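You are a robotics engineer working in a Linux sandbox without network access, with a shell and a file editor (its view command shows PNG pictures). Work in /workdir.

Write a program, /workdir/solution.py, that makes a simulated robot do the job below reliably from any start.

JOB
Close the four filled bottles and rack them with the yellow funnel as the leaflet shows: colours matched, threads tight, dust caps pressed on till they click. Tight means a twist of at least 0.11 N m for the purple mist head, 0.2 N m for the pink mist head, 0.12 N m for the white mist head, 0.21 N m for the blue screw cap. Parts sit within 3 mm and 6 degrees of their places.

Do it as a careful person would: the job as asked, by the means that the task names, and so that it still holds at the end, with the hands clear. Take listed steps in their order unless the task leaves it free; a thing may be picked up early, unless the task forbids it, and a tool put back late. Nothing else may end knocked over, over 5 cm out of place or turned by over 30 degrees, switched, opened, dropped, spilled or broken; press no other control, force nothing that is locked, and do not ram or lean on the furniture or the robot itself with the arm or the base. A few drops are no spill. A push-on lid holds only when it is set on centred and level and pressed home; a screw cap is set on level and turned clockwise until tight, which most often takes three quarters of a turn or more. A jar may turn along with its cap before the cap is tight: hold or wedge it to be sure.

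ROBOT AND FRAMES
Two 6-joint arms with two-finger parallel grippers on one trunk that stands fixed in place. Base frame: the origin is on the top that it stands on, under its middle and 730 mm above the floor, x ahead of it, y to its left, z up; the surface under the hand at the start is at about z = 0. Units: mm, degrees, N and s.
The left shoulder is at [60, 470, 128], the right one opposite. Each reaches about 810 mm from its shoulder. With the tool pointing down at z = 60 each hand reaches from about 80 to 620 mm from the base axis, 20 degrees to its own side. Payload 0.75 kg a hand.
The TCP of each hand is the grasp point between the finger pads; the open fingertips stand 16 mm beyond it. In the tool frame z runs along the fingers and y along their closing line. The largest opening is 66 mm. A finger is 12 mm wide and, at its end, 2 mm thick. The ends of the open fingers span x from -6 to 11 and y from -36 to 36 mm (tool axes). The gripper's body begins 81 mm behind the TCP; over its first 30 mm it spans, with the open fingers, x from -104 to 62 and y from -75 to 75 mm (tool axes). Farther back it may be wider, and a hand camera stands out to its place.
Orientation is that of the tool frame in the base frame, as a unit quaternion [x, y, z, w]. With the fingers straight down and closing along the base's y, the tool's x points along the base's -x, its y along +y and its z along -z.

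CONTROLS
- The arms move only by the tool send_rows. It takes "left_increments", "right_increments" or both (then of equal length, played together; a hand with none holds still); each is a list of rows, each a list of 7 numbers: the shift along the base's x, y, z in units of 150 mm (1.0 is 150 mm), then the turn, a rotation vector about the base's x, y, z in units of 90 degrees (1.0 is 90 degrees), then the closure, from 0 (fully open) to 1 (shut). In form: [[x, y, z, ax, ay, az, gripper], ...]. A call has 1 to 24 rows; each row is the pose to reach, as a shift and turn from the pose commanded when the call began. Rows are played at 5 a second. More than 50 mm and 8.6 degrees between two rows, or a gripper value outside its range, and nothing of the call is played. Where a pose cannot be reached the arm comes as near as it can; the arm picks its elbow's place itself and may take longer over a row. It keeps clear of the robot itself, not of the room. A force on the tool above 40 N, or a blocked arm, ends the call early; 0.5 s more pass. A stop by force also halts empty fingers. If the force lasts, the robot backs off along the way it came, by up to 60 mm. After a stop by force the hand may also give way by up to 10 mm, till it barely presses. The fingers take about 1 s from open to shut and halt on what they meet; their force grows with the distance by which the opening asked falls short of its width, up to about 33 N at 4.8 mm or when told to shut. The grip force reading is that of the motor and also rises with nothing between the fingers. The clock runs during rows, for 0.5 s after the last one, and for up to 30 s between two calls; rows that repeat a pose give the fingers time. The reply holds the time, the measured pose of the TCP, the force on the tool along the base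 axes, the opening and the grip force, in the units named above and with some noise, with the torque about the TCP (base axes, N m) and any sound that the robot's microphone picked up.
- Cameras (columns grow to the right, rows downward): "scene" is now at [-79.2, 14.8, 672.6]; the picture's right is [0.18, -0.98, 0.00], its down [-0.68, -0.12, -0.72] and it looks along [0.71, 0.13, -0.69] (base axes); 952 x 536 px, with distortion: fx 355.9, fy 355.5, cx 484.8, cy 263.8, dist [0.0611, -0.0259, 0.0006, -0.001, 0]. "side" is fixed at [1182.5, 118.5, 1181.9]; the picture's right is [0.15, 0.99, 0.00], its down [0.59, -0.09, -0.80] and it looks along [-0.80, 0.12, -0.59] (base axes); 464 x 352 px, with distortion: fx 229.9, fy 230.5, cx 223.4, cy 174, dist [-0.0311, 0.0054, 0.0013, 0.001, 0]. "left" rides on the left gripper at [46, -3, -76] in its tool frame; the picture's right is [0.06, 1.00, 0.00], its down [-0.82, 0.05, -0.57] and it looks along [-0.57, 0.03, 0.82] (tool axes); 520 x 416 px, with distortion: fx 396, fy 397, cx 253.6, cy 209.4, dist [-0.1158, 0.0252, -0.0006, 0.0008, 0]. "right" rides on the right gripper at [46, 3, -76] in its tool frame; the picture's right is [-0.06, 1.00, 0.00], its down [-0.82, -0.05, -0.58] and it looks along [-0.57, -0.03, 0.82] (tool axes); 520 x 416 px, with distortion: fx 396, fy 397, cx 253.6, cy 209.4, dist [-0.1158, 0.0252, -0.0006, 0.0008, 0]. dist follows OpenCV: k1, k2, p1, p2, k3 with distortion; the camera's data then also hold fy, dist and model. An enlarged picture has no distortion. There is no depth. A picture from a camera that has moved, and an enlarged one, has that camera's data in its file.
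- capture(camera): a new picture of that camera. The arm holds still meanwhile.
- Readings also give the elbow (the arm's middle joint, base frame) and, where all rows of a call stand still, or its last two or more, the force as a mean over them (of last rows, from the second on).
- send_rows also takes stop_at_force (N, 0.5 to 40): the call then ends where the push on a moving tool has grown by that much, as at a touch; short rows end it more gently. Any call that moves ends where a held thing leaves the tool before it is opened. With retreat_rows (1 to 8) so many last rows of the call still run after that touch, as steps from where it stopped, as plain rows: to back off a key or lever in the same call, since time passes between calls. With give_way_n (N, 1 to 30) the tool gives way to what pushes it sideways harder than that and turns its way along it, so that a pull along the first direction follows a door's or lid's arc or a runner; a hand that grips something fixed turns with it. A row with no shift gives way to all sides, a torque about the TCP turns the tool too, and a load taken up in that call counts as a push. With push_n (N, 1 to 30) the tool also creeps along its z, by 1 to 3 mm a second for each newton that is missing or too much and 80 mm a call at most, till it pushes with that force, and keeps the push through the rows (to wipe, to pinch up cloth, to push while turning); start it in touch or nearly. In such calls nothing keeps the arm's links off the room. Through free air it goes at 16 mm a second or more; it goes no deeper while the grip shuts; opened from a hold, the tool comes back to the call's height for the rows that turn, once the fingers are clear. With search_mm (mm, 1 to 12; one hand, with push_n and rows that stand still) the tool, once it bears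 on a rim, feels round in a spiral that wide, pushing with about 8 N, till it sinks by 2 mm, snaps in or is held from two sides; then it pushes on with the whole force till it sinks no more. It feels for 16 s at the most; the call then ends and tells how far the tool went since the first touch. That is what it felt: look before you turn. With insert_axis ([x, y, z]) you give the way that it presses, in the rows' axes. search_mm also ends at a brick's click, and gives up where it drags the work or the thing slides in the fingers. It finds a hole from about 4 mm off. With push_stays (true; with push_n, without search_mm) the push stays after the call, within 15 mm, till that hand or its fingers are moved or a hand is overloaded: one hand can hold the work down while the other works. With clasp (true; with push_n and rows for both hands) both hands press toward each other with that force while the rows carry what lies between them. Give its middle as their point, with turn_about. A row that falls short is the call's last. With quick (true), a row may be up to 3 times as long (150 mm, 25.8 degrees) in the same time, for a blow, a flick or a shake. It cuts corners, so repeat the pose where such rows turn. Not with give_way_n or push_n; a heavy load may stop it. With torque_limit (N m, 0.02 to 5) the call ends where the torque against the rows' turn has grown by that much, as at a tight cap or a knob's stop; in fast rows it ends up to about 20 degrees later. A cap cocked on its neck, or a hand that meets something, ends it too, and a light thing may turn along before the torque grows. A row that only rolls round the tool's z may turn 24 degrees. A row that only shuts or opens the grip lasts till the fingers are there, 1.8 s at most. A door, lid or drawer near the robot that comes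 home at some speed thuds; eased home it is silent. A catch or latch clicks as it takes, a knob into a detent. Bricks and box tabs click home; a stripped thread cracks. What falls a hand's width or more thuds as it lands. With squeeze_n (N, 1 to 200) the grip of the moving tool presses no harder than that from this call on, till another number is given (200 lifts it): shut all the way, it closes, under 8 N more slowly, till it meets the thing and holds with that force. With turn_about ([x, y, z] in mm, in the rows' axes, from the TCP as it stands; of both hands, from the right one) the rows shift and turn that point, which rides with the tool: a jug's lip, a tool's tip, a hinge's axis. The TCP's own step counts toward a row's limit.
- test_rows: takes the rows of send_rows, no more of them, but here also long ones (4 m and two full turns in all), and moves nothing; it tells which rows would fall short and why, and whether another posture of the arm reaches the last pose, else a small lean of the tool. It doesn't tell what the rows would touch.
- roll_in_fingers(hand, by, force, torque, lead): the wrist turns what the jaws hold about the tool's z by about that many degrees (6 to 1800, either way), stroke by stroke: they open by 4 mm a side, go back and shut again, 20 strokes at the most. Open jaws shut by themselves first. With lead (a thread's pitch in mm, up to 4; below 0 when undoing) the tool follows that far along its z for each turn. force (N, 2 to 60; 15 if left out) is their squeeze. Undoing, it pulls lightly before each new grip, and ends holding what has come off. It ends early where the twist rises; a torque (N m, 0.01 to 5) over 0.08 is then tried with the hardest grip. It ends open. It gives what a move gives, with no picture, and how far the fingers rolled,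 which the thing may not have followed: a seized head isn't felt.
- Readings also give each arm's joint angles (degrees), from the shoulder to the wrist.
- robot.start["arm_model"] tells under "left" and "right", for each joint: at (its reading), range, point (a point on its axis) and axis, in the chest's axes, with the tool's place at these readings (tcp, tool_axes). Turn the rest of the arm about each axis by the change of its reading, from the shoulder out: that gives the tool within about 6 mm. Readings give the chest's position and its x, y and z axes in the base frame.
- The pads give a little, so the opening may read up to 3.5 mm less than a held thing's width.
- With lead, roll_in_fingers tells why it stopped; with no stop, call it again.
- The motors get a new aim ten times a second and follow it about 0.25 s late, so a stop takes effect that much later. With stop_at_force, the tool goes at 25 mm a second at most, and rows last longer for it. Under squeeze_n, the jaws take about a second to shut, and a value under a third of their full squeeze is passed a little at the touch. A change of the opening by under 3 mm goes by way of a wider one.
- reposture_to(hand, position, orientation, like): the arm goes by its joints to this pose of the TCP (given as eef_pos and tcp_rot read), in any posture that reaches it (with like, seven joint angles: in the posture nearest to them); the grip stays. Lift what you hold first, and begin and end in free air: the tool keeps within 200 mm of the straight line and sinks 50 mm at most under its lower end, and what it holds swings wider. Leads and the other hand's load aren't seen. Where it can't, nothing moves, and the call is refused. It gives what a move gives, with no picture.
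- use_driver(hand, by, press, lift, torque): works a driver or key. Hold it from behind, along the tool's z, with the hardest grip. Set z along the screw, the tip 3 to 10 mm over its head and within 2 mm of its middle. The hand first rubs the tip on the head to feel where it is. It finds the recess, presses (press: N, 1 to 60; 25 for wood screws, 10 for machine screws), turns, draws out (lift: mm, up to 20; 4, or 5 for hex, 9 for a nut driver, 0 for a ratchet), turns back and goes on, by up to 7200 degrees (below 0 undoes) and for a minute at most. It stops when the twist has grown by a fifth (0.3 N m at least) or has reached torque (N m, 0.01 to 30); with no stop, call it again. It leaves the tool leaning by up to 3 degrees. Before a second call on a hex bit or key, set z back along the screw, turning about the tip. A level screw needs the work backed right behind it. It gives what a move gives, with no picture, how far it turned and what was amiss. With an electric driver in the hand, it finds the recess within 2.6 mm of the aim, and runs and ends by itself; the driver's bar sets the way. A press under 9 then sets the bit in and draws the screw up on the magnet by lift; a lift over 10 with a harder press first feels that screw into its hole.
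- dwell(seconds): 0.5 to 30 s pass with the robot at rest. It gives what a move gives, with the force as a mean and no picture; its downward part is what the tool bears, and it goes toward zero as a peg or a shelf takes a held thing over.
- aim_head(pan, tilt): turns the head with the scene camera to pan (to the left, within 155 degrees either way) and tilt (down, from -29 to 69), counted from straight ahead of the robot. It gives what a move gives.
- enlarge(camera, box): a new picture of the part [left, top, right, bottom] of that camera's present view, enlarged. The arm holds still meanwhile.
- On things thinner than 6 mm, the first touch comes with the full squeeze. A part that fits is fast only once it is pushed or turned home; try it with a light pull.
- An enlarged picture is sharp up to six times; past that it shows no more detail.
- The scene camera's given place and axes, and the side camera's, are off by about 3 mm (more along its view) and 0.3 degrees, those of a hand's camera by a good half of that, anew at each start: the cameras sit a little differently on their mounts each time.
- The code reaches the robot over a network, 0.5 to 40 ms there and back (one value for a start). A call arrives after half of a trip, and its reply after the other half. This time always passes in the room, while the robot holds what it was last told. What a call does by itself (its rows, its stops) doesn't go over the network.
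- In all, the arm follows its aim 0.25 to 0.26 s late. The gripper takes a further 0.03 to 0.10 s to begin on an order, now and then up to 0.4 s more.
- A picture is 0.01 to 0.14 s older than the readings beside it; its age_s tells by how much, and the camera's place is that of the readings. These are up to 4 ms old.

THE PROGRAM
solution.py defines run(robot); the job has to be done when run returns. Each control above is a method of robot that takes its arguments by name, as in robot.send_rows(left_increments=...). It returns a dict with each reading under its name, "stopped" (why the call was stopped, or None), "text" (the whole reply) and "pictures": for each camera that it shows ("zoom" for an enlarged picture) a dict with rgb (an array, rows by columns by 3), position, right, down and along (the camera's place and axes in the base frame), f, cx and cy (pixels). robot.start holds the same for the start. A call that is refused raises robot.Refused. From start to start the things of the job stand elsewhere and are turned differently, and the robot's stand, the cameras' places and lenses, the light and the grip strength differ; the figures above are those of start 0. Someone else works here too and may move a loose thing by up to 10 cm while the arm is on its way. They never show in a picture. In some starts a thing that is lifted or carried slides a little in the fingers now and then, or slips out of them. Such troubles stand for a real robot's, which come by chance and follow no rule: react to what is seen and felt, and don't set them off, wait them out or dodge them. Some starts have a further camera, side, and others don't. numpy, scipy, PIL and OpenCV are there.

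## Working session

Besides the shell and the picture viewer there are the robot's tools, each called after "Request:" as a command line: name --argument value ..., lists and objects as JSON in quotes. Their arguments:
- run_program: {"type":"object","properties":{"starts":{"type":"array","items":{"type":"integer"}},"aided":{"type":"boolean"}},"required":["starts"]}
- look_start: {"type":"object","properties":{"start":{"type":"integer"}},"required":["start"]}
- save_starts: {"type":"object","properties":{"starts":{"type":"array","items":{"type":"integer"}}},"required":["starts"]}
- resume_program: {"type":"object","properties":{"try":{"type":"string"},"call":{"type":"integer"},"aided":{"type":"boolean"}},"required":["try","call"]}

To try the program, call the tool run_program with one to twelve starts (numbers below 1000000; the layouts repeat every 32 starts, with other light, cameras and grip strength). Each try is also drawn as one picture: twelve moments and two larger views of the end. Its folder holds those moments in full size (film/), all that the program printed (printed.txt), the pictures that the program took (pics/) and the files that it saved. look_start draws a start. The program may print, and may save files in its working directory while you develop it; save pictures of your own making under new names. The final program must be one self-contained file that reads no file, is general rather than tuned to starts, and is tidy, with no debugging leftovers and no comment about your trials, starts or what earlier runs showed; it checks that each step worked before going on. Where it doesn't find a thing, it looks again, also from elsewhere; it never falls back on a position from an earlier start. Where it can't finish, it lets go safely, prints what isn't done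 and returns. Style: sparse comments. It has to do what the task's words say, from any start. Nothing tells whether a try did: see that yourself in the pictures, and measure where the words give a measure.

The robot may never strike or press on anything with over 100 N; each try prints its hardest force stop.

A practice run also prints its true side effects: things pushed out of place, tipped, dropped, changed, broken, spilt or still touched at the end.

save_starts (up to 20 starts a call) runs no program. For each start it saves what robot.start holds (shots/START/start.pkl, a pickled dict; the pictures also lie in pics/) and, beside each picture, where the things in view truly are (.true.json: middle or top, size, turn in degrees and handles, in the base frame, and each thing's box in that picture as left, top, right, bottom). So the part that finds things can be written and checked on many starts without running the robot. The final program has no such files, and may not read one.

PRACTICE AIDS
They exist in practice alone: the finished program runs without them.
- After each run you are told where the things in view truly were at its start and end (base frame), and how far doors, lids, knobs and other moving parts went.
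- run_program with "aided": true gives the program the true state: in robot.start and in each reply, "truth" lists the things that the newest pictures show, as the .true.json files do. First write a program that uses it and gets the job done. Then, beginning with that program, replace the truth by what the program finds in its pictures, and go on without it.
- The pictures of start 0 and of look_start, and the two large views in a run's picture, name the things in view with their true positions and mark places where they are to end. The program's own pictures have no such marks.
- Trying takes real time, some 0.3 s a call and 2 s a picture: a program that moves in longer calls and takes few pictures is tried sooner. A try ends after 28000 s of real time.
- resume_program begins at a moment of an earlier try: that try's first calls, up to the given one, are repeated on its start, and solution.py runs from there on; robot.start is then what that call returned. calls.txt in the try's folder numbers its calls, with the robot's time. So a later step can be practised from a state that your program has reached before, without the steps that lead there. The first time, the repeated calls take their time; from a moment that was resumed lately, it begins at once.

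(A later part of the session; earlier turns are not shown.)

```bash
cd /workdir && cat dev/tr.py dev/xa.py dev/rec.py dev/vv.py dev/lg.py dev/ed.py
```

```text
# ======== dev tracer
import os, traceback
class Abort(Exception): pass
def r1(v,n=1): return '['+' '.join(('%.*f'%(n,x)).replace('-0.0','0.0') for x in np.ravel(v))+']'
class Tr(Job):
    LIMIT=3600; SKIP=()
    def __init__(s,robot):
        s.f=open('out.txt','w'); s.T0=time.time(); s.nv=0; s.off=np.zeros(3); s.tag=''; s.depth=0; os.makedirs('v',exist_ok=True)
        super().__init__(robot)
    def say(s,*a): print('%d|%.0f'%(len(s.robot.log),s.reply['t']),*a,file=s.f,flush=True)
    def call(s,control,**kw):
        if time.time()-s.T0>s.LIMIT: raise Abort('wall limit')
        r=super().call(control,**kw)
        known=('t:','left','right','chest','head pan')
        extra=' / '.join(l for l in r['text'].split('\n') if l.strip() and not l.startswith(known))
        if control=='send_rows' and (r['stopped'] or 'sound' in extra.lower() or 'hear' in extra.lower()): s.say('  !!',r['stopped'],'|',extra[:160])
        return r
    def err(s,P):
        t=s.robot.truth.get(P.name)
        if t is None or P.p is None: return '(no truth)'
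        return 'e%s t%.0f/%.0f'%(r1(P.at(P.shape.height/2)-vec(*t['centre'])-s.off,0),angle_between(P.axis,UP),t.get('tilt',0))
    def dump(s,v,cam):
        s.nv+=1; v.id=s.nv
        d=dict(png=cv2.imencode('.png',v.rgb)[1],p=v.p,R=v.R,f=v.f,c=v.c,dist=v.dist,blocked=np.packbits(v.blocked>0),camera=cam,tag=s.tag,call=len(s.robot.log),casts=dict(s.casts),
          fit=getattr(v,'fit',None),off=s.off,truth=dict(s.robot.truth),poses=[f.pose for f in (s.rack,s.board,s.leaflet)],done=[P.name for P in s.done],
          parts={n:(P.p,P.axis,P.merit) for n,P in s.parts.items()},
          arms=[dict(q=a.q,gap=a.gap,errors=a.errors,mount_p=a.mount_p,mount_R=a.mount_R,grip=a.grip,hold=a.hold and tuple(a.hold),held=a.held and a.held.name) for a in s.arms])
        pickle.dump(d,open('v/%03d.pkl'%s.nv,'wb'))
    def look(s,arm):
        v=super().look(arm); s.dump(v,arm.name)
        if not v.fit[3] and v.fit[1]>20: s.say('  v%d weak landmark fit %d/%d %.2f'%(v.id,*v.fit[:3]))
        return v
    def zoom(s,arm,view,c,w):
        v=super().zoom(arm,view,c,w); s.dump(v,arm.name if arm else 'scene'); return v
    def find_fixtures(s):
        super().find_fixtures(); t=s.robot.truth
        yb=round((s.rack.p[1]+90)/50)*50-90; s.off=s.rack.p-(210,yb,0); s.say('fixtures',r1(s.rack.pose,2),r1(s.board.pose,2),r1(s.leaflet.pose,2))
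    def survey(s):
        s.tag='survey'; super().survey()
        s.say('survey w%.0f'%(time.time()-s.T0),' | '.join('%s%s %s'%(P.name[:3],P.name.split()[-1][0].upper(),'MISSING' if P.p is None else '%.2f %s'%(P.merit,s.err(P) if P in s.wanted else '')) for P in s.parts.values()))
    def find(s,P,views=()):
        s.tag='find '+P.name; s.say(' find',P.name,'merit %.2f'%P.merit,'v%d'%s.nv); super().find(P,views); s.say(' found',P.name,'%.2f'%P.merit,s.err(P),'v%d'%s.nv)
    def glance(s):
        b={P:P.p for P in s.placed()}; r=s.rack.pose; tag=s.tag; s.tag='glance'; super().glance(); s.tag=tag
        if norm(s.rack.pose-r)>0: s.say('  glance v%d rack moved'%s.nv,r1((s.rack.pose-r)*(1,1,57.3)))
        for P,p in b.items():
            if P not in s.done and P.p is not None and not s.seated(P) and not any(P is a.held for a in s.arms) and (P.p is None or norm(P.p-p)>1): s.say('  glance v%d'%s.nv,P.name,'moved',None if P.p is None else r1(P.p-p),s.err(P))
    def pick(s,P,pl):
        s.tag='pick '+P.name; s.say('PICK',P.name,r1(P.p,0),r1(P.axis),pl.arm.name,'tilt %.0f low %.1f skew %d cost %.0f'%(np.degrees(pl.tilt),pl.hold.low,pl.hold.skew,pl.cost),'w%.0f'%(time.time()-s.T0)); super().pick(P,pl)
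    def relocate(s,P,v):
        fit=super().relocate(P,v); s.say('  fit v%d %.2f*%.2f moved %s'%(s.nv,fit.paint,fit.edges,r1(fit.part.middle()-P.middle())),s.err(fit.part)); return fit
    def fingers(s,arm,gap,**kw):
        super().fingers(arm,gap,**kw)
        if gap==0: s.say('  shut gap %.1f F%s'%(arm.gap,r1(arm.force,0)))
    def check_grip(s,arm,v):
        P=arm.held; g=arm.grip; slid=super().check_grip(arm,v); fit,fits=s.dbg
        s.say('  grip v%d %.2f*%.2f%s gap %.1f dmid %s daxis %.1f'%(v.id,fit.paint,fit.edges,'' if fit is fits[0] else ' ALT(%.2f)'%quality(fits[0]),arm.gap,r1(arm.grip[0]-g[0]+(arm.grip[1]-g[1])*P.shape.middle),angle_between(g[1],arm.grip[1])),s.err(P)); return slid
    def aim(s,arm,seat_of,R):
        s.tag='aim '+arm.held.name; h=seat_of().host; b=h and h.p; out=super().aim(arm,seat_of,R)
        if h: s.say('  host moved',r1(h.p-b),s.err(h))
        return out
    def lower(s,arm,p,R,hs):
        m=arm.pose()[0]-p; left=super().lower(arm,p,R,hs); s.say('  lower from',r1(m),'to',r1(arm.pose()[0]-p),'F',r1(arm.force,0)); return left
    def bear(s,arm,push,q=None,rows=2):
        r=super().bear(arm,push,q,rows)
        if s.tag.startswith('press'): s.say('  bear',r1(push,0),'z %.1f F'%arm.pose()[0][2],r1(arm.force,0))
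        return r
    def press_home(s,arm,P):
        s.tag='press '+P.name; s.say('  press z %.1f'%arm.pose()[0][2]); r=super().press_home(arm,P); s.tag=''; return r
    def roll(s,arm,to,*a,**kw):
        r=super().roll(arm,to,*a,**kw)
        if kw: p,R=arm.pose(); s.say('   roll %.0f z %.1f lean %.1f Tz %.2f F%s'%(np.degrees(arm.q[5]),p[2],angle_between(R[:,2],-UP),arm.torque[2],r1(arm.force,0)),r or '')
        return r
    def screw(s,arm,P):
        s.tag='screw '+P.name; s.say(' SCREW',P.name,'w%.0f'%(time.time()-s.T0))
        if 'screw' in s.SKIP: return arm
        return super().screw(arm,P)
    def confirm(s,P,v):
        return super().confirm(P,v)
    def withdraw(s,arm,P):
        s.tag='confirm '+P.name; return super().withdraw(arm,P)
    def tell_ends(s,P):
        s.tag='ends '+P.name; a=P.axis; super().tell_ends(P); s.say(' ends',P.name,'v%d'%s.nv,'FLIP' if a@P.axis<0 else 'keep',r1(P.axis),r1(s.dbg,2),s.err(P))
    def set_aside(s,P,pl,seat):
        s.say('ASIDE',P.name,'to',r1(seat.p,0),r1(seat.axis)); return super().set_aside(P,pl,seat)
    def recover(s,P):
        s.say('RECOVER',traceback.format_exc().splitlines()[-1][11:200]); s.tag='recover'; super().recover(P)
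    def persist(s,action,P):
        try: return super().persist(action,P)
        except Trouble as e:
            s.say('GAVE UP',e); s.failed=getattr(s,'failed',0)+1
            if P.p is None or 'bottle' in P.name or s.failed>2: raise
def trace(robot,cls=Tr):
    robot=Rec(robot).fill(); B=cls(robot)
    try: B.work(); B.say('FINISHED w%.0f'%(time.time()-B.T0))
    except BaseException as e:
        B.say('EXC',repr(e),*['%s:%d'%(f.name,f.lineno) for f in traceback.extract_tb(e.__traceback__)][-7:])
    B.f.close(); robot.save()
class X(Tr):
    LIMIT=3600
def run(robot): trace(robot,X)
import pickle, time
def strip(r): return {k:(v if k!='pictures' else {c:{a:b for a,b in p.items() if a!='rgb'} for c,p in v.items()}) for k,v in r.items()}
class Rec:
    """dev only: logs every call so that a run can be replayed offline"""
    def __init__(s,robot): s.robot=robot; s.start=robot.start; s.log=[]; s.Refused=robot.Refused; s.truth={}; s.note(robot.start)
    def fill(s):
        s.start=dict(s.start); s.start['pictures']=dict(s.start.get('pictures') or {})
        if 'left_eef_pos' not in s.start or 'left' not in s.start['pictures']: s.start={**s.start,**s.dwell(seconds=0.5),'pictures':s.start['pictures']}
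        for c in 'left','right':
            if c not in s.start['pictures']: s.start['pictures'][c]=s.capture(camera=c)['pictures'][c]
        return s
    def note(s,r):
        for t in r.get('truth',[]): s.truth[t['name']]=t
    def __getattr__(s,name):
        def f(**kw):
            r=getattr(s.robot,name)(**kw); s.log.append((name,kw,strip(r))); s.note(r); return r
        return f
    def save(s,extra=None): pickle.dump((strip(s.start),s.log,extra),open('log.pkl','wb'))
np.set_printoptions(suppress=True,linewidth=200,precision=2)
from ld import *
import glob,time,os
from sv import tile,bgr
def rd(run): return run if '/' in run else sorted(glob.glob('runs/%s_start%s'%tuple(run.split(':'))))[-1]
_st={}
def load(run,i,cls=Job,B=None):
    run=rd(run); d=pickle.load(open(run+'/v/%03d.pkl'%i,'rb'))
    if run not in _st: _st[run]=pickle.load(open(run+'/log.pkl','rb'))[0]
    class Fake: start=_st[run]
    B=B or cls(Fake())
    for f,p in zip((B.rack,B.board,B.leaflet),d['poses']): f.place(p)
    for n,(p,a,m) in d['parts'].items(): P=B.parts[n]; P.p,P.axis,P.merit=p,a,m
    B.done={B.parts[n] for n in d['done']}
    for a,x in zip(B.arms,d['arms']):
        a.q,a.gap,a.errors,a.mount_p,a.mount_R,a.grip=(x[k] for k in('q','gap','errors','mount_p','mount_R','grip')); a.hold=x['hold'] and Hold(*x['hold'][:len(Hold._fields)]); a.held=x['held'] and B.parts[x['held']]
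    d['rgb']=cv2.imdecode(d['png'],1); v=ldv(d); v.blocked=np.unpackbits(d['blocked'])[:v.blocked.size].reshape(v.blocked.shape).astype('f4')
    B.casts=dict(d['casts']); B.balance(v,d['camera']); v.d=d; v.tag=d['tag']; v.arm=[a for a in B.arms if a.name==d['camera']][0] if d['camera']!='scene' else None
    return B,v
def truth(v,n):
    t=v.d['truth'].get(n); return t and (vec(*t['centre'])+v.d['off'],t['tilt'])
def draw(im,v,part,u0=0,s=1,r=10):
    X,m,wt,pa=part.shape.contour(part.p,part.axis,v.p)
    for x,k,q in zip((v.pixel(X)-u0)*s,wt,pa):
        if k>.1 and np.abs(x).max()<5000: cv2.circle(im,(int(x[0]*16),int(x[1]*16)),r,[(255,255,0),(0,0,255),(0,255,0)][q],-1,16,4)
def show(B,v,names=(),label='',gain=1):
    im=np.clip(bgr(v)*float(gain),0,255).astype('u1')
    for P in B.placed():
        if P.name in names or names=='all': draw(im,v,P)
    cv2.putText(im,label,(3,14),0,.5,(0,255,255),1); return im
def crop(v,part,w=240,on=True,half=None,label=''):
    c=part.at(part.shape.height/2 if part.shape is not HEAD else 88); u=v.pixel(c); h=(half or max(part.shape.radius*1.7,part.shape.height*.6*(part.shape is not HEAD),24))*v.scale(c); s=w/2/h
    im=cv2.warpAffine(bgr(v),np.array([[s,0,w/2-u[0]*s],[0,s,w/2-u[1]*s]]),(w,w),flags=cv2.INTER_CUBIC)
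    if on: draw(im,v,part,u-h,s,12)
    cv2.putText(im,label,(3,12),0,.42,(0,255,255),1); return im
if __name__=='__main__':
    ims=[]
    for a in sys.argv[2:]:
        r,s,ids=a.split(':')
        for i in ids.split(','):
            B,v=load(r+':'+s,int(i)); n=v.tag.split(' ',1)[-1]; ims.append(show(B,v,[n],'%s:%s %s'%(s,i,v.tag)))
    c=int(sys.argv[1]); tile(ims,c,min(520,1500//c))
import sys,pickle,numpy as np
np.set_printoptions(suppress=True,linewidth=220,precision=1)
st,log,ex=pickle.load(open(sys.argv[1]+'/log.pkl','rb')); a,b=int(sys.argv[2]),int(sys.argv[3]); h=sys.argv[4] if len(sys.argv)>4 else 'right'
for i in range(a,b+1):
    n,kw,r=log[i-1]
    if n in('capture','enlarge'): print(i,n); continue
    rows=np.array(kw.get(h+'_increments',[[0]*7]))
    known=('t:','left','right','chest','head pan')
    print(i,'%.1f'%r['t'],len(rows),(rows[-1]*([150]*3+[90]*3+[1])).round(1).tolist(),{k:v for k,v in kw.items() if 'incr' not in k} or '','p',r[h+'_eef_pos'],'q',np.delete(r[h+'_joint angles'],2)[3:],'F',r[h+'_wrist_force'],'Tz',r[h+'_torque'][2],'gap',r[h+'_finger_gap'],' / '.join(l for l in r['text'].split('\n') if not l.startswith(known))[:100])
def sub(p,*pairs):
    p='/workdir/'+p; s=open(p).read()
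    for a,b in pairs:
        assert s.count(a)==1,(p,a,s.count(a))
        s=s.replace(a,b)
    open(p,'w').write(s)
def between(p,a,b,new):
    p='/workdir/'+p; s=open(p).read(); assert s.count(a)==1,(p,a,s.count(a)); i=s.index(a); j=s.index(b,i+1) if b else len(s)
    open(p,'w').write(s[:i]+new+s[j:])
```

```bash
cd /workdir && for s in 69; do echo "=== $s"; grep -n "SCREW" runs/024_start$s/out.txt; awk '/PICK purple mist/{f=1} f' runs/024_start$s/out.txt | cut -c1-150 | head -230; done
```

```text
=== 69
73:247|369  SCREW purple mist head w760
110:342|507  SCREW pink mist head w1072
132:407|606  SCREW white mist head w1479
220:633|903  SCREW blue screw cap w2356
214|325 PICK purple mist head [404 -197 22] [0.0 0.0 1.0] right tilt 0 low 74.5 skew 0 cost 31 w681
218|330   fit v65 0.72*0.85 moved [-0.2 0.1 -0.1] e[1 0 0] t0/0
223|338   shut gap 19.7 F[3 3 1]
225|341   grip v66 0.51*0.87 gap 19.7 dmid [-0.1 -0.3 0.4] daxis 0.2 e[1 0 -1] t0/0
229|345   grip v68 0.49*0.90 gap 19.7 dmid [-0.2 0.1 0.3] daxis 0.1 e[1 0 -0] t1/1
229|345   host moved [-0.2 0.1 0.0] e[-0 -0 0] t0/0
232|350   grip v69 0.27*0.85 gap 19.7 dmid [0.0 0.0 0.1] daxis 0.1 e[0 1 0] t0/0
232|350   host moved [0.2 0.3 0.0] e[0 -0 0] t0/0
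238|358   lower from [-0.1 0.6 10.9] to [2.5 2.1 6.5] F [-2 0 9]
240|360   grip v70 0.28*0.72 gap 19.6 dmid [-0.3 -0.4 -0.6] daxis 0.6 e[2 1 -1] t1/3
240|360   host moved [0.1 0.6 0.0] e[0 0 0] t0/0
246|368   lower from [0.5 1.3 13.1] to [0.6 0.5 -0.5] F [2 3 3]
247|369  SCREW purple mist head w760
250|374   shut gap 19.6 F[0 2 -0]
252|378    roll 164 z 108.0 lean 0.1 Tz 0.04 F[2 5 11] 
258|387   shut gap 19.5 F[-0 -0 1]
260|391    roll 45 z 105.0 lean 0.5 Tz 0.13 F[4 6 19] 
262|395    roll 76 z 105.6 lean 3.0 Tz 0.11 F[-4 -9 9] 
264|399    roll 105 z 104.7 lean 5.0 Tz 0.18 F[-2 -2 18] 
266|403    roll 134 z 104.7 lean 6.2 Tz 0.17 F[-2 -6 15] 
268|407    roll 164 z 104.0 lean 7.8 Tz 0.21 F[-3 -10 17] 
275|418   shut gap 19.3 F[2 6 2]
278|421   !! stopped in row 3 (right hand): the torque grew by the amount asked; the commanded pose is now the measured one | stopped in row 3 (right 
278|421    roll -158 z 104.0 lean 8.2 Tz -0.19 F[-1 -3 1] stopped in row 3 (right hand): the torque grew by the amount asked; the commanded pose is no
285|427   fit v72 0.51*0.90 moved [-0.8 -1.4 -0.1] e[-1 -1 -0] t0/0
285|427 PICK pink mist head [404 -251 22] [0.0 0.0 1.0] right tilt 0 low 74.5 skew 0 cost 30 w865
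290|439   fit v74 0.72*0.52 moved [-0.4 -0.6 0.0] e[0 -0 0] t0/0
296|448   shut gap 19.0 F[-1 -1 1]
298|451   grip v75 0.53*0.76 gap 19.0 dmid [0.0 -0.3 -0.1] daxis 0.1 e[-0 -0 -0] t0/1
302|455   grip v77 0.53*0.81 gap 19.0 dmid [0.1 -0.1 0.0] daxis 0.1 e[0 -1 -0] t0/1
302|455   host moved [0.3 0.3 0.0] e[0 0 0] t0/0
306|460   grip v78 0.32*0.79 gap 19.0 dmid [0.1 0.1 -0.1] daxis 0.0 e[-0 -1 0] t0/1
306|460   host moved [0.0 -0.3 0.0] e[0 0 0] t0/0
309|465   lower from [0.2 0.0 11.3] to [1.2 3.1 7.9] F [-2 -1 10]
311|467   grip v79 0.30*0.83 gap 19.0 dmid [-0.2 0.4 -0.2] daxis 0.2 e[1 0 1] t0/1
311|467   host moved [0.0 0.1 0.0] e[0 0 -0] t0/0
314|472   lower from [0.0 0.1 11.2] to [0.8 2.5 7.5] F [-1 -1 13]
316|473   grip v80 0.30*0.84 gap 19.0 dmid [0.0 0.2 0.1] daxis 0.7 e[1 0 -0] t1/2
316|473   host moved [0.3 0.4 0.0] e[0 -1 -0] t0/0
321|480   lower from [0.3 0.2 11.2] to [1.1 1.5 7.1] F [-0 0 12]
323|482   grip v81 0.30*0.85 gap 19.0 dmid [0.0 -0.2 -0.2] daxis 0.4 e[1 0 0] t0/1
323|482   host moved [0.0 0.2 0.0] e[0 -0 -0] t0/0
327|488   lower from [0.0 0.4 11.2] to [0.6 2.5 7.1] F [1 1 15]
329|490   grip v82 0.30*0.86 gap 19.0 dmid [0.0 0.3 -0.2] daxis 0.3 e[2 0 -0] t0/2
329|490   host moved [0.3 0.2 0.0] e[1 -0 -0] t0/0
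334|497   lower from [0.2 0.1 11.2] to [1.3 1.8 6.3] F [1 3 12]
336|499   grip v83 0.37*0.89 ALT(0.84) gap 19.0 dmid [1.6 -0.1 -2.6] daxis 4.6 e[1 -0 2] t5/4
336|499   host moved [-0.2 0.1 0.0] e[0 0 -0] t0/0
340|505   lower from [-0.2 0.4 10.8] to [0.4 0.6 1.7] F [1 -0 6]
342|507  SCREW pink mist head w1072
349|522   shut gap 19.1 F[-1 0 -0]
351|527    roll 165 z 107.7 lean 0.2 Tz 0.02 F[3 5 12] 
358|538   shut gap 19.3 F[-1 -1 -0]
360|541    roll 44 z 106.1 lean 0.2 Tz 0.11 F[2 3 16] 
362|544    roll 76 z 106.6 lean 2.7 Tz 0.06 F[-2 -4 13] 
364|548    roll 106 z 106.1 lean 3.3 Tz 0.12 F[-2 -0 15] 
366|550    roll 135 z 106.1 lean 4.5 Tz 0.15 F[-2 -7 16] 
373|560   shut gap 19.5 F[-0 1 -1]
376|565    roll -131 z 107.1 lean 6.3 Tz 0.14 F[-3 -7 6] 
378|568   !! stopped in row 3 (right hand): the torque grew by the amount asked; the commanded pose is now the measured one | stopped in row 3 (right 
378|568    roll -121 z 106.5 lean 7.8 Tz -0.19 F[0 -1 5] stopped in row 3 (right hand): the torque grew by the amount asked; the commanded pose is now
384|572   fit v86 0.44*0.59 moved [-1.2 0.2 0.0] e[-1 0 -1] t0/0
384|572 PICK white mist head [404 -142 22] [0.0 0.0 1.0] right tilt 0 low 74.5 skew 0 cost 31 w1348
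388|579   fit v88 0.20*0.64 moved [-0.3 0.0 0.0] e[0 0 0] t0/0
394|588   shut gap 19.1 F[-1 -1 -0]
396|592   grip v89 0.23*0.86 gap 18.9 dmid [-0.2 -0.2 0.0] daxis 0.2 e[0 1 -0] t0/0
399|594   grip v91 0.27*0.91 gap 18.9 dmid [-0.1 0.0 0.4] daxis 0.0 e[0 1 0] t0/0
399|594   host moved [0.0 -0.4 0.0] e[0 -1 -0] t0/0
403|600   grip v92 0.17*0.75 gap 18.9 dmid [-0.2 0.1 0.3] daxis 0.1 e[0 1 -1] t0/0
403|600   host moved [0.1 0.3 0.0] e[0 -0 -0] t0/0
406|605   lower from [-0.3 0.3 11.1] to [0.7 0.8 -0.1] F [-2 -0 2]
407|606  SCREW white mist head w1479
412|612   shut gap 19.8 F[0 -2 0]
414|617    roll 164 z 109.5 lean 0.2 Tz 0.03 F[2 2 13] 
418|624   shut gap 19.7 F[1 0 0]
420|628    roll 44 z 107.6 lean 0.3 Tz 0.12 F[2 4 17] 
422|632    roll 77 z 108.1 lean 2.8 Tz 0.14 F[-5 -11 13] 
424|636    roll 107 z 107.1 lean 4.9 Tz 0.24 F[-1 -3 19] 
426|639    roll 136 z 107.0 lean 6.2 Tz 0.20 F[-2 -8 18] 
433|649   shut gap 19.1 F[3 4 2]
436|653   !! stopped in row 3 (right hand): the torque grew by the amount asked; the commanded pose is now the measured one | stopped in row 3 (right 
436|653    roll -152 z 107.2 lean 7.3 Tz -0.21 F[2 0 7] stopped in row 3 (right hand): the torque grew by the amount asked; the commanded pose is now 
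443|659   fit v94 0.23*0.80 moved [-1.0 -1.1 0.0] e[0 -1 -1] t0/0
446|664   fit v95 0.81*0.93 moved [-0.4 -1.0 0.1] e[0 1 1] t27/30
447|664  ends blue screw cap v96 keep [0.3 -0.3 0.9] [0.01 0.00 0.03 1.00] e[0 1 1] t27/30
447|664 PICK blue screw cap [433 -359 7] [0.3 -0.3 0.9] right tilt 10 low 3.5 skew 0 cost 23 w1656
450|668   fit v98 0.81*1.00 moved [0.1 0.2 -0.3] e[0 1 0] t31/30
457|680   shut gap 24.5 F[-3 -0 -0]
459|682   v99 weak landmark fit 39/90 0.04
459|682   grip v99 0.71*0.76 gap 24.5 dmid [-0.7 0.3 0.4] daxis 0.1 e[0 1 0] t30/30
464|688   grip v101 0.71*0.89 gap 24.5 dmid [-0.2 -0.2 0.3] daxis 0.1 e[-0 0 0] t0/3
464|688   host moved [0.0 0.0 0.0] e[-3 -3 -0] t0/0
470|697   lower from [0.0 -0.1 10.6] to [1.0 0.2 6.8] F [2 6 10]
472|698   grip v102 0.70*1.00 gap 24.3 dmid [-0.4 -0.4 -0.3] daxis 0.6 e[-1 -0 -1] t0/1
472|698   host moved [0.0 0.0 0.0] e[-3 -4 -0] t0/0
478|706   lower from [-0.2 0.5 12.1] to [0.9 2.3 6.9] F [0 1 6]
480|708   grip v103 0.72*0.76 gap 24.3 dmid [0.4 0.0 -0.3] daxis 0.7 e[-1 -0 -1] t1/3
480|708   host moved [0.0 0.0 0.0] e[-3 -3 -0] t0/0
483|712   lower from [-0.2 0.0 11.4] to [0.6 2.6 6.9] F [3 10 9]
485|714   grip v104 0.73*0.92 gap 24.3 dmid [0.1 0.1 -0.2] daxis 0.7 e[-1 1 -0] t1/3
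485|714   host moved [0.0 0.0 0.0] e[-3 -4 -0] t0/0
491|722   lower from [0.2 -0.8 10.0] to [0.5 1.7 6.7] F [2 5 8]
493|723   grip v105 0.72*0.96 gap 24.2 dmid [-0.3 -0.1 -0.2] daxis 0.4 e[-1 -0 -1] t0/2
493|723   host moved [0.0 0.0 0.0] e[-3 -4 -0] t0/0
499|731   lower from [-0.5 0.9 11.1] to [0.9 1.5 6.6] F [2 5 9]
501|732   grip v106 0.70*1.00 ALT(1.23) gap 24.2 dmid [0.0 0.1 0.3] daxis 3.3 e[-1 -1 -1] t3/4
501|732   host moved [0.0 0.0 0.0] e[-3 -4 -0] t0/0
507|740   lower from [0.4 1.0 12.6] to [0.9 2.8 5.9] F [1 4 7]
509|742   grip v107 0.70*0.76 gap 23.9 dmid [0.4 -0.2 -0.4] daxis 0.6 e[-2 -0 -0] t1/3
509|742   host moved [0.0 0.0 0.0] e[-3 -4 -0] t0/0
515|750   lower from [0.2 0.0 11.5] to [0.0 1.0 6.7] F [-0 2 8]
517|751   grip v108 0.70*0.83 gap 23.9 dmid [0.2 -0.1 -0.3] daxis 0.5 e[-1 -0 -1] t0/2
517|751   host moved [-0.2 1.2 0.0] e[-3 -3 -0] t0/0
517|751 RECOVER Trouble: the blue screw cap does not go onto its seat
521|756   grip v110 0.53*0.78 gap 23.9 dmid [0.2 -0.1 0.1] daxis 0.3 e[-1 0 0] t1/3
524|760   lower from [0.5 0.3 4.8] to [-0.3 -0.2 0.3] F [3 6 3]
526|763 PICK blue screw cap [318 -22 8] [0.0 0.0 1.0] right tilt 0 low 3.5 skew 0 cost 26 w1941
530|773   fit v112 0.82*0.94 moved [2.5 1.7 0.0] e[-1 -1 -0] t0/0
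536|782   shut gap 24.5 F[4 6 1]
538|784   grip v113 0.72*0.97 gap 24.5 dmid [-0.1 -0.1 0.3] daxis 0.3 e[0 -0 -1] t1/0
542|788   grip v115 0.70*0.88 gap 24.5 dmid [-0.1 0.1 -0.2] daxis 0.1 e[-0 -1 -1] t0/1
542|788   host moved [0.0 0.0 0.0] e[-3 -3 -0] t0/0
546|794   lower from [0.1 -0.1 11.4] to [-0.5 -0.2 7.0] F [0 -4 5]
548|795   grip v116 0.67*0.77 gap 24.5 dmid [-0.1 0.1 0.0] daxis 0.3 e[0 -1 -0] t0/1
548|795   host moved [1.8 0.9 0.0] e[-1 -2 -0] t0/0
554|803   lower from [0.2 0.0 11.7] to [0.6 1.7 7.0] F [4 10 12]
556|805   grip v117 0.68*0.84 gap 24.5 dmid [0.0 0.0 0.1] daxis 0.3 e[0 -1 -0] t0/1
556|805   host moved [0.5 -0.1 0.0] e[-1 -2 -0] t0/0
561|811   lower from [-0.2 -0.2 11.4] to [0.0 0.7 7.2] F [0 3 7]
563|812   grip v118 0.68*0.84 gap 24.4 dmid [0.1 0.0 -0.1] daxis 0.2 e[0 -1 -1] t0/1
563|812   host moved [1.0 0.9 0.0] e[0 -1 0] t0/0
569|821   lower from [-0.7 -0.5 11.1] to [-0.5 0.6 6.9] F [0 -0 7]
571|822   grip v119 0.65*0.95 gap 24.4 dmid [0.0 -0.2 -0.1] daxis 0.3 e[0 -0 -0] t0/2
571|822   host moved [0.2 0.4 0.0] e[1 -1 0] t0/0
574|827   lower from [0.3 -0.2 11.4] to [0.3 1.7 6.9] F [2 10 12]
576|828   grip v120 0.64*1.00 gap 24.3 dmid [-0.3 0.0 0.0] daxis 0.5 e[-0 -1 -1] t1/1
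576|828   host moved [0.1 -0.2 0.1] e[1 -1 0] t0/0
581|834   lower from [0.1 -0.2 11.4] to [0.0 0.8 7.0] F [-0 -1 6]
583|836   grip v121 0.64*0.92 gap 24.3 dmid [0.0 0.0 0.0] daxis 0.5 e[0 -1 -1] t0/2
583|836   host moved [0.2 -0.1 0.0] e[1 -1 0] t0/0
585|840   lower from [-0.1 0.2 11.2] to [0.1 1.0 6.9] F [-0 0 5]
587|841   grip v122 0.64*0.84 gap 24.2 dmid [0.0 0.0 0.0] daxis 0.5 e[0 -1 -1] t1/2
587|841   host moved [-0.1 -0.1 0.0] e[1 -1 0] t0/0
587|841 RECOVER Trouble: the blue screw cap does not go onto its seat
591|845   grip v124 0.64*1.00 gap 24.2 dmid [0.1 0.2 0.1] daxis 0.6 e[0 -0 -1] t1/2
593|848   lower from [-0.6 0.4 2.4] to [-0.8 0.2 1.0] F [2 2 0]
595|851 PICK blue screw cap [317 -22 9] [0.0 0.0 1.0] right tilt 0 low 3.5 skew 0 cost 25 w2206
599|859   fit v126 0.82*0.92 moved [1.6 0.8 -0.1] e[0 -0 0] t0/0
606|871   shut gap 24.1 F[-2 -3 0]
608|873   grip v127 0.71*0.91 gap 24.1 dmid [-0.3 -0.1 0.7] daxis 0.3 e[-0 1 -1] t0/0
612|877   grip v129 0.47*0.99 gap 24.1 dmid [0.2 0.1 0.0] daxis 0.4 e[-0 0 0] t0/0
612|877   host moved [-0.3 0.6 0.0] e[0 -1 0] t0/0
618|885   lower from [-1.7 1.8 13.4] to [-1.6 0.5 7.1] F [1 6 6]
620|887   grip v130 0.46*0.92 gap 24.1 dmid [0.0 -0.1 0.1] daxis 0.4 e[0 -0 -1] t0/1
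620|887   host moved [0.6 0.8 0.0] e[1 0 0] t0/0
626|895   lower from [-0.1 -0.1 11.8] to [0.1 2.0 5.5] F [1 1 6]
628|896   grip v131 0.52*0.67 gap 24.1 dmid [0.7 0.0 -0.1] daxis 0.1 e[0 0 -1] t0/7
628|896   host moved [-0.1 0.5 0.0] e[1 1 0] t0/0
632|902   lower from [0.3 0.2 11.3] to [0.0 0.8 -0.3] F [-0 -1 -2]
633|903  SCREW blue screw cap w2356
636|908   shut gap 23.8 F[0 1 -0]
638|913    roll 164 z 157.9 lean 0.6 Tz 0.00 F[1 2 9] 
646|924   shut gap 24.1 F[1 2 3]
648|929    roll 44 z 159.4 lean 0.9 Tz 0.12 F[-5 -10 9] 
650|932   !! stopped in row 5 (right hand): the torque grew by the amount asked; the commanded pose is now the measured one | stopped in row 5 (right 
650|932    roll 61 z 159.0 lean 3.2 Tz -0.05 F[0 2 5] stopped in row 5 (right hand): the torque grew by the amount asked; the commanded pose is now th
660|942   fit v133 0.70*0.92 moved [-1.1 -2.7 -0.1] e[-0 0 1] t0/0
662|946   fit v134 0.78*1.00 moved [-0.4 -0.5 0.0] e[1 0 -0] t0/0
663|946  ends purple dust cap v135 keep [0.0 0.0 1.0] [0.00 0.00 0.09 1.00] e[1 0 -0] t0/0
663|946 PICK purple dust cap [366 -269 8] [0.0 0.0 1.0] right tilt 10 low 7.0 skew 0 cost 26 w2482
667|953   fit v137 0.70*0.78 moved [-0.3 0.4 0.0] e[0 1 -0] t0/0
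673|962   shut gap 18.2 F[-2 -3 0]
675|964   grip v138 0.52*0.92 ALT(0.83) gap 18.2 dmid [-5.7 -0.3 0.9] daxis 25.9 e[-5 1 -3] t26/1
679|968   grip v140 0.32*0.71 gap 18.2 dmid [0.1 0.0 -0.2] daxis 0.0 e[-4 -0 -4] t0/26
679|968   host moved [0.0 0.0 0.0] e[-1 -1 -0] t0/0
682|974   lower from [0.1 0.2 16.3] to [1.4 2.8 10.6] F [-1 -0 13]
684|976   grip v141 0.35*0.59 gap 18.2 dmid [0.1 -0.2 0.0] daxis 0.2 e[-4 -0 -4] t1/25
684|976   host moved [0.0 0.0 0.0] e[-1 -1 -0] t0/0
688|983   lower from [-0.2 0.3 17.0] to [2.3 2.2 9.8] F [0 0 13]
690|985   grip v142 0.34*0.92 ALT(0.87) gap 18.2 dmid [2.5 0.4 -2.4] daxis 0.7 e[-3 -0 -1] t0/21
690|985   host moved [0.0 0.0 0.0] e[-1 -1 -0] t0/0
695|992   lower from [0.5 -0.1 16.7] to [1.7 2.1 13.4] F [-1 2 8]
697|994   grip v143 0.34*0.89 gap 18.2 dmid [0.1 0.1 -0.1] daxis 0.0 e[-3 -1 -2] t0/21
697|994   host moved [0.0 0.0 0.0] e[-1 -1 -0] t0/0
703|1002   lower from [-0.1 0.3 17.0] to [2.6 2.4 13.7] F [-1 -1 8]
705|1004   grip v144 0.34*0.85 gap 18.2 dmid [0.0 0.1 -0.1] daxis 0.0 e[-3 0 -2] t0/21
705|1004   host moved [0.0 0.0 0.0] e[-1 -1 -0] t0/0
711|1012   lower from [0.8 -0.1 17.3] to [2.3 2.2 13.5] F [-0 0 8]
713|1014   grip v145 0.32*0.77 gap 18.2 dmid [-0.1 -0.2 -0.1] daxis 0.0 e[-3 -0 -2] t0/21
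713|1014   host moved [0.0 0.0 0.0] e[-1 -1 -0] t0/0
719|1022   lower from [-0.2 0.5 17.5] to [2.1 2.7 13.7] F [0 2 7]
721|1024   grip v146 0.35*0.76 gap 18.2 dmid [0.0 0.0 0.1] daxis 0.0 e[-3 -1 -2] t0/21
721|1024   host moved [0.0 0.0 0.0] e[-1 -1 -0] t0/0
725|1030   lower from [0.3 0.2 16.8] to [2.2 2.8 13.3] F [0 2 7]
727|1032   grip v147 0.34*0.93 gap 18.2 dmid [0.1 0.1 0.0] daxis 0.0 e[-3 -0 -2] t0/21
727|1032   host moved [0.0 0.0 0.0] e[-1 -1 -0] t0/0
727|1032 RECOVER Trouble: the purple dust cap does not go onto its seat
731|1038   grip v149 0.37*0.92 gap 18.2 dmid [-0.1 0.0 0.0] daxis 0.0 e[0 3 -3] t0/21
733|1041   lower from [-0.4 0.8 3.9] to [0.8 0.3 1.0] F [-4 -7 -2]
735|1043 PICK purple dust cap [319 -102 9] [0.0 0.0 1.0] right tilt 0 low 7.0 skew 0 cost 20 w2678
738|1048   fit v151 0.55*0.87 moved [-2.1 -8.2 0.0] e[-1 0 1] t0/0
745|1059   shut gap 18.1 F[-3 -4 0]
747|1061   grip v152 0.58*0.96 gap 18.1 dmid [-0.6 -0.1 -0.5] daxis 0.4 e[0 0 0] t1/1
751|1064   grip v154 0.38*0.98 gap 18.1 dmid [0.0 0.1 -0.1] daxis 0.2 e[-0 0 -0] t0/2
751|1064   host moved [0.9 0.9 0.0] e[0 0 -0] t0/0
755|1071   lower from [-0.1 0.1 15.9] to [-0.5 0.3 0.6] F [-1 -2 -2]
755|1071   press z 131.6
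756|1072   bear [-0 -0 -8] z 130.7 F [2 2 3]
757|1074   !! None | heard: snap
757|1074   bear [-0 -0 -14] z 126.6 F [2 2 4]
758|1075   bear [-0 -0 -20] z 125.8 F [2 6 22]
759|1076   bear [-0 -0 -26] z 125.3 F [2 4 22]
760|1077   bear [-0 -0 -32] z 121.6 F [0 3 22]
765|1081   fit v156 0.58*0.88 moved [-0.1 -0.4 0.0] e[0 -0 -1] t0/0
765|1081 PICK pink dust cap [319 -262 8] [0.0 0.0 1.0] right tilt 0 low 7.0 skew 0 cost 22 w2745
769|1088   fit v158 0.77*0.94 moved [0.3 0.0 0.0] e[0 -0 0] t0/0
774|1097   shut gap 18.0 F[-3 -1 -0]
776|1099   grip v159 0.63*0.91 gap 18.0 dmid [0.0 0.0 -0.6] daxis 0.0 e[1 0 -0] t0/1
780|1102   grip v161 0.41*0.89 gap 18.0 dmid [0.2 0.0 -0.4] daxis 0.2 e[1 0 -0] t0/1
780|1102   host moved [0.9 0.1 0.0] e[0 0 -1] t0/0
785|1110   lower from [-0.3 0.0 16.3] to [0.4 0.0 0.3] F [-0 1 -0]
785|1110   press z 130.0
786|1111   bear [-0 -0 -8] z 129.5 F [2 2 4]
787|1112   bear [-0 -0 -14] z 126.0 F [1 2 4]
788|1113   !! None | heard: snap
788|1113   bear [-0 -0 -20] z 124.0 F [2 5 19]
789|1114   bear [-0 -0 -26] z 123.8 F [0 1 20]
790|1116   bear [-0 -0 -32] z 121.8 F [2 6 24]
795|1120   fit v163 0.63*0.86 moved [0.0 -0.8 0.1] e[0 -0 -1] t0/0
798|1126   fit v164 0.78*1.00 moved [-0.4 -0.3 0.0] e[1 0 -0] t0/0
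```

```bash
cd /workdir && for s in 64 66 68 75 78 82 83 95; do echo "=== $s"; grep -E "RECOVER|GAVE|EXC|FINISHED|ends|ASIDE|snap|heard|SCREW|find|found" runs/024_start$s/out.txt | cut -c1-140; done
```

```text
=== 64
193|292  SCREW purple mist head w624
290|423 RECOVER Trouble: the pink mist head does not go onto its seat
303|440 RECOVER Lost: the pink mist head is not where it should be
304|442  find pink mist head merit 0.72 v72
307|449  found pink mist head 0.49 e[1 -2 3] t86/90 v73
334|492  SCREW pink mist head w1084
341|506 RECOVER Trouble: the fingers did not close on the pink mist head
343|509  SCREW pink mist head w1107
348|515 RECOVER Trouble: the fingers did not close on the pink mist head
350|518 GAVE UP the pink mist head could not be put in place
382|569  SCREW white mist head w1243
426|635  ends blue screw cap v92 keep [0.0 0.0 1.0] [0.02 0.00 0.05 1.00] e[1 0 -1] t0/0
474|698  SCREW blue screw cap w1550
512|757  ends purple dust cap v106 keep [0.0 0.0 1.0] [0.01 0.00 0.10 1.00] e[0 1 -0] t0/0
532|789   !! None | heard: snap
544|803  ends pink dust cap v115 keep [0.0 0.0 1.0] [0.01 0.00 0.03 1.00] e[0 -0 -0] t0/0
544|803 EXC AttributeError("'NoneType' object has no attribute 'p'") trace:2044 work:1925 persist:2038 persist:1910 install:1807 bring:1793 
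=== 66
186|261  SCREW purple mist head w590
243|348  SCREW pink mist head w738
312|448  SCREW white mist head w916
356|513  ends blue screw cap v74 keep [0.0 0.0 1.0] [0.01 0.00 0.06 1.00] e[-0 -1 -0] t0/0
387|558 RECOVER Trouble: the right hand cannot move straight there
392|566 RECOVER Lost: the blue screw cap is not where it should be
392|566  find blue screw cap merit 0.80 v83
396|576  found blue screw cap 0.23 e[164 257 -140] t15/35 v85
399|584 RECOVER Lost: the blue screw cap is not where it should be
399|584  find blue screw cap merit 0.23 v86
408|601  found blue screw cap 0.21 e[3 0 -7] t0/35 v91
408|601  SCREW blue screw cap w1219
473|699  ends purple dust cap v96 keep [0.0 0.0 1.0] [0.01 0.00 0.10 1.00] e[0 -0 0] t0/0
484|718 RECOVER Lost: the fingers did not close on the purple dust cap
486|721  find purple dust cap merit 0.67 v98
488|724  found purple dust cap 0.68 e[-0 1 -0] t0/0 v99
491|726  ends purple dust cap v101 keep [0.0 0.0 1.0] [0.02 0.00 0.07 1.00] e[-0 1 -0] t0/0
510|752   !! None | heard: snap
520|764  ends pink dust cap v110 keep [0.0 0.0 1.0] [0.01 0.00 0.02 1.00] e[1 -0 -0] t0/0
543|798   !! None | heard: snap
555|810  ends white dust cap v119 keep [0.0 0.0 1.0] [0.01 0.00 0.03 1.00] e[-0 -0 -0] t0/0
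576|838   !! None | heard: snap
585|852 FINISHED w1730
=== 68
182|274  SCREW purple mist head w635
251|374  SCREW pink mist head w934
315|472  SCREW white mist head w1385
342|514  ends blue screw cap v73 keep [0.0 0.0 1.0] [0.02 0.00 0.04 1.00] e[0 -0 -1] t0/0
367|552  SCREW blue screw cap w1692
398|596 RECOVER Lost: the blue screw cap is not where it should be
399|598  find blue screw cap merit 0.86 v81
437|745 GAVE UP the blue screw cap was not found
437|745 EXC Trouble('the blue screw cap was not found') trace:2044 work:1925 persist:2038 persist:1915 find:1991 find:1445
=== 75
198|293  SCREW purple mist head w671
267|392  SCREW pink mist head w853
332|489  SCREW white mist head w1052
370|545  ends blue screw cap v77 keep [0.0 0.0 1.0] [0.00 0.00 0.04 1.00] e[-1 1 -1] t0/0
417|607  SCREW blue screw cap w1299
450|659 RECOVER Lost: the blue screw cap is not where it should be
451|661  find blue screw cap merit 0.78 v88
455|667  found blue screw cap 0.21 e[36 211 -22] t90/90 v90
458|676 RECOVER Lost: the blue screw cap is not where it should be
459|679  find blue screw cap merit 0.21 v91
464|694  found blue screw cap 0.24 e[2 5 -14] t91/90 v93
464|694 RECOVER Trouble: the right hand cannot look there
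465|698 RECOVER Trouble: the right hand cannot look there
465|698 GAVE UP the blue screw cap could not be put in place
465|698 RECOVER Trouble: the right hand cannot look there
468|702  ends blue screw cap v95 FLIP [0.5 0.9 0.0] [-0.33 0.06 0.05 -1.00] e[1 -4 -14] t89/90
468|702 ASIDE blue screw cap to [364 -19 8] [0.0 0.0 1.0]
472|713 RECOVER Lost: the blue screw cap is not where it should be
473|715  find blue screw cap merit 0.24 v97
476|723  found blue screw cap 0.50 e[-0 1 -14] t90/90 v98
479|725  ends blue screw cap v100 keep [0.5 0.9 0.0] [0.04 -0.19 0.10 1.00] e[-0 -2 -14] t89/90
479|725 ASIDE blue screw cap to [334 41 8] [0.0 0.0 1.0]
494|756 RECOVER Lost: the blue screw cap has slipped out of the fingers
496|759  find blue screw cap merit 0.50 v103
500|770  found blue screw cap 0.21 e[-1 4 -20] t88/84 v105
502|776 RECOVER Lost: the blue screw cap is not where it should be
503|778  find blue screw cap merit 0.21 v106
508|790  found blue screw cap 0.24 e[1 -3 -19] t91/84 v108
508|790 GAVE UP the blue screw cap could not be put in place
511|796  ends purple dust cap v110 keep [0.0 0.0 1.0] [0.01 0.00 0.14 1.00] e[-1 1 -0] t0/0
536|832   !! None | heard: snap
540|836   !! None | heard: pop
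541|837   !! None | heard: snap
548|847  ends pink dust cap v119 keep [0.0 0.0 1.0] [0.01 0.00 0.05 1.00] e[-0 0 -0] t0/0
568|874   !! None | heard: snap
579|886  ends white dust cap v128 keep [0.0 0.0 1.0] [0.01 0.00 0.05 1.00] e[-1 1 -0] t0/0
600|918   !! None | heard: snap
609|930 FINISHED w1944
=== 78
28|63  ends blue screw cap v12 FLIP [-1.0 0.1 0.0] [0.05 0.01 0.94 1.00] e[1 -0 -0] t90/90
28|63 ASIDE blue screw cap to [314 -38 21] [0.0 1.0 0.0]
50|95 ASIDE blue screw cap to [340 22 21] [0.0 1.0 0.0]
71|149 ASIDE blue screw cap to [340 82 21] [0.0 1.0 0.0]
90|201 ASIDE blue screw cap to [314 -31 8] [0.0 0.0 1.0]
116|244  ends blue screw cap v38 keep [0.0 0.0 1.0] [0.01 0.00 0.04 1.00] e[-0 -1 -1] t0/0
120|252  ends white dust cap v40 keep [-0.6 0.8 0.0] [0.46 -0.34 0.07 1.00] e[1 -0 0] t90/90
120|252 ASIDE white dust cap to [315 78 18] [0.0 1.0 0.0]
137|278 ASIDE white dust cap to [315 69 8] [0.0 0.0 1.0]
162|311  ends white dust cap v54 keep [0.0 0.0 1.0] [0.00 0.00 0.03 1.00] e[1 0 -0] t0/0
321|532  SCREW purple mist head w1084
372|609  SCREW pink mist head w1403
466|749 RECOVER Trouble: the white mist head does not go onto its seat
472|758   !! stopped in row 10 (right hand): the held thing left the tool; the commanded pose is now the measured one | heard: thud / stoppe
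478|770 RECOVER Lost: the white mist head is not where it should be
479|772  find white mist head merit 0.26 v123
485|784  found white mist head 0.46 e[-1 -1 2] t87/90 v126
494|800 RECOVER Lost: the fingers did not close on the white mist head
497|805  find white mist head merit 0.46 v128
499|807  found white mist head 0.57 e[-0 -1 1] t90/90 v129
510|822 RECOVER Lost: the fingers did not close on the white mist head
512|825  find white mist head merit 0.57 v131
514|827  found white mist head 0.54 e[-0 -1 1] t89/90 v132
514|827 GAVE UP the white mist head could not be put in place
568|904  SCREW blue screw cap w2702
598|950 RECOVER Lost: the blue screw cap is not where it should be
599|952  find blue screw cap merit 0.69 v145
637|1101 EXC Abort('wall limit') round_of_looks:1408 look_at:1394 park:984 travel:974 follow:840 send:810 call:1961
=== 82
27|57  ends pink dust cap v12 keep [1.0 0.0 0.0] [0.11 -0.26 0.12 -1.00] e[-0 -1 -1] t90/90
129|207 ASIDE pink dust cap to [405 -76 18] [0.0 1.0 0.0]
153|247 ASIDE pink dust cap to [413 -73 17] [-0.7 0.7 0.0]
173|279 ASIDE pink dust cap to [405 -65 8] [0.0 0.0 1.0]
199|315  ends pink dust cap v60 keep [0.0 0.0 1.0] [0.00 0.00 0.02 1.00] e[0 -1 0] t0/0
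248|377  SCREW purple mist head w740
312|468  SCREW pink mist head w936
386|579  SCREW white mist head w1171
433|649  ends blue screw cap v98 keep [-0.4 0.0 0.9] [0.01 0.00 0.03 1.00] e[0 -1 -0] t24/25
500|734 RECOVER Trouble: the blue screw cap does not go onto its seat
531|776  SCREW blue screw cap w1910
565|824  ends purple dust cap v121 keep [0.0 0.0 1.0] [0.00 0.00 0.05 1.00] e[0 -1 -0] t0/0
587|858   !! None | heard: snap
621|904   !! None | heard: snap
633|917  ends white dust cap v137 keep [0.0 0.0 1.0] [0.01 0.00 0.06 1.00] e[-0 -1 -0] t2/0
710|1018 FINISHED w2620
=== 83
27|56  ends pink dust cap v12 keep [1.0 0.0 0.0] [0.41 -0.37 0.15 -1.00] e[-0 -1 -1] t90/90
30|60  ends white dust cap v14 FLIP [0.1 -1.0 0.0] [-0.33 0.35 0.02 1.00] e[0 -0 -1] t91/90
30|60 ASIDE white dust cap to [324 -189 17] [-0.7 0.7 0.0]
53|99 ASIDE white dust cap to [316 -181 8] [0.0 0.0 1.0]
76|136  ends white dust cap v28 keep [0.0 0.0 1.0] [0.00 0.00 0.02 1.00] e[0 -0 0] t0/0
182|278 ASIDE pink dust cap to [341 -152 18] [0.0 1.0 0.0]
204|314 ASIDE pink dust cap to [409 -69 17] [-0.7 0.7 0.0]
226|370 ASIDE pink dust cap to [401 -61 8] [0.0 0.0 1.0]
250|404  ends pink dust cap v76 keep [0.0 0.0 1.0] [0.01 0.00 0.04 1.00] e[1 -1 0] t0/0
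296|459  SCREW purple mist head w938
347|533  SCREW pink mist head w1104
406|624  SCREW white mist head w1288
443|679 RECOVER Lost: the white mist head is not where it should be
444|682  find white mist head merit 0.29 v108
486|857 GAVE UP the white mist head was not found
486|857 EXC Trouble('the white mist head was not found') trace:2044 work:1925 persist:2038 persist:1915 find:1991 find:1445
=== 95
23|36  find purple-banded bottle merit 0.00 v10
59|184 EXC Trouble('the purple-banded bottle was not found') trace:2044 work:1919 survey:1988 survey:1420 find:1991 find:1445
```

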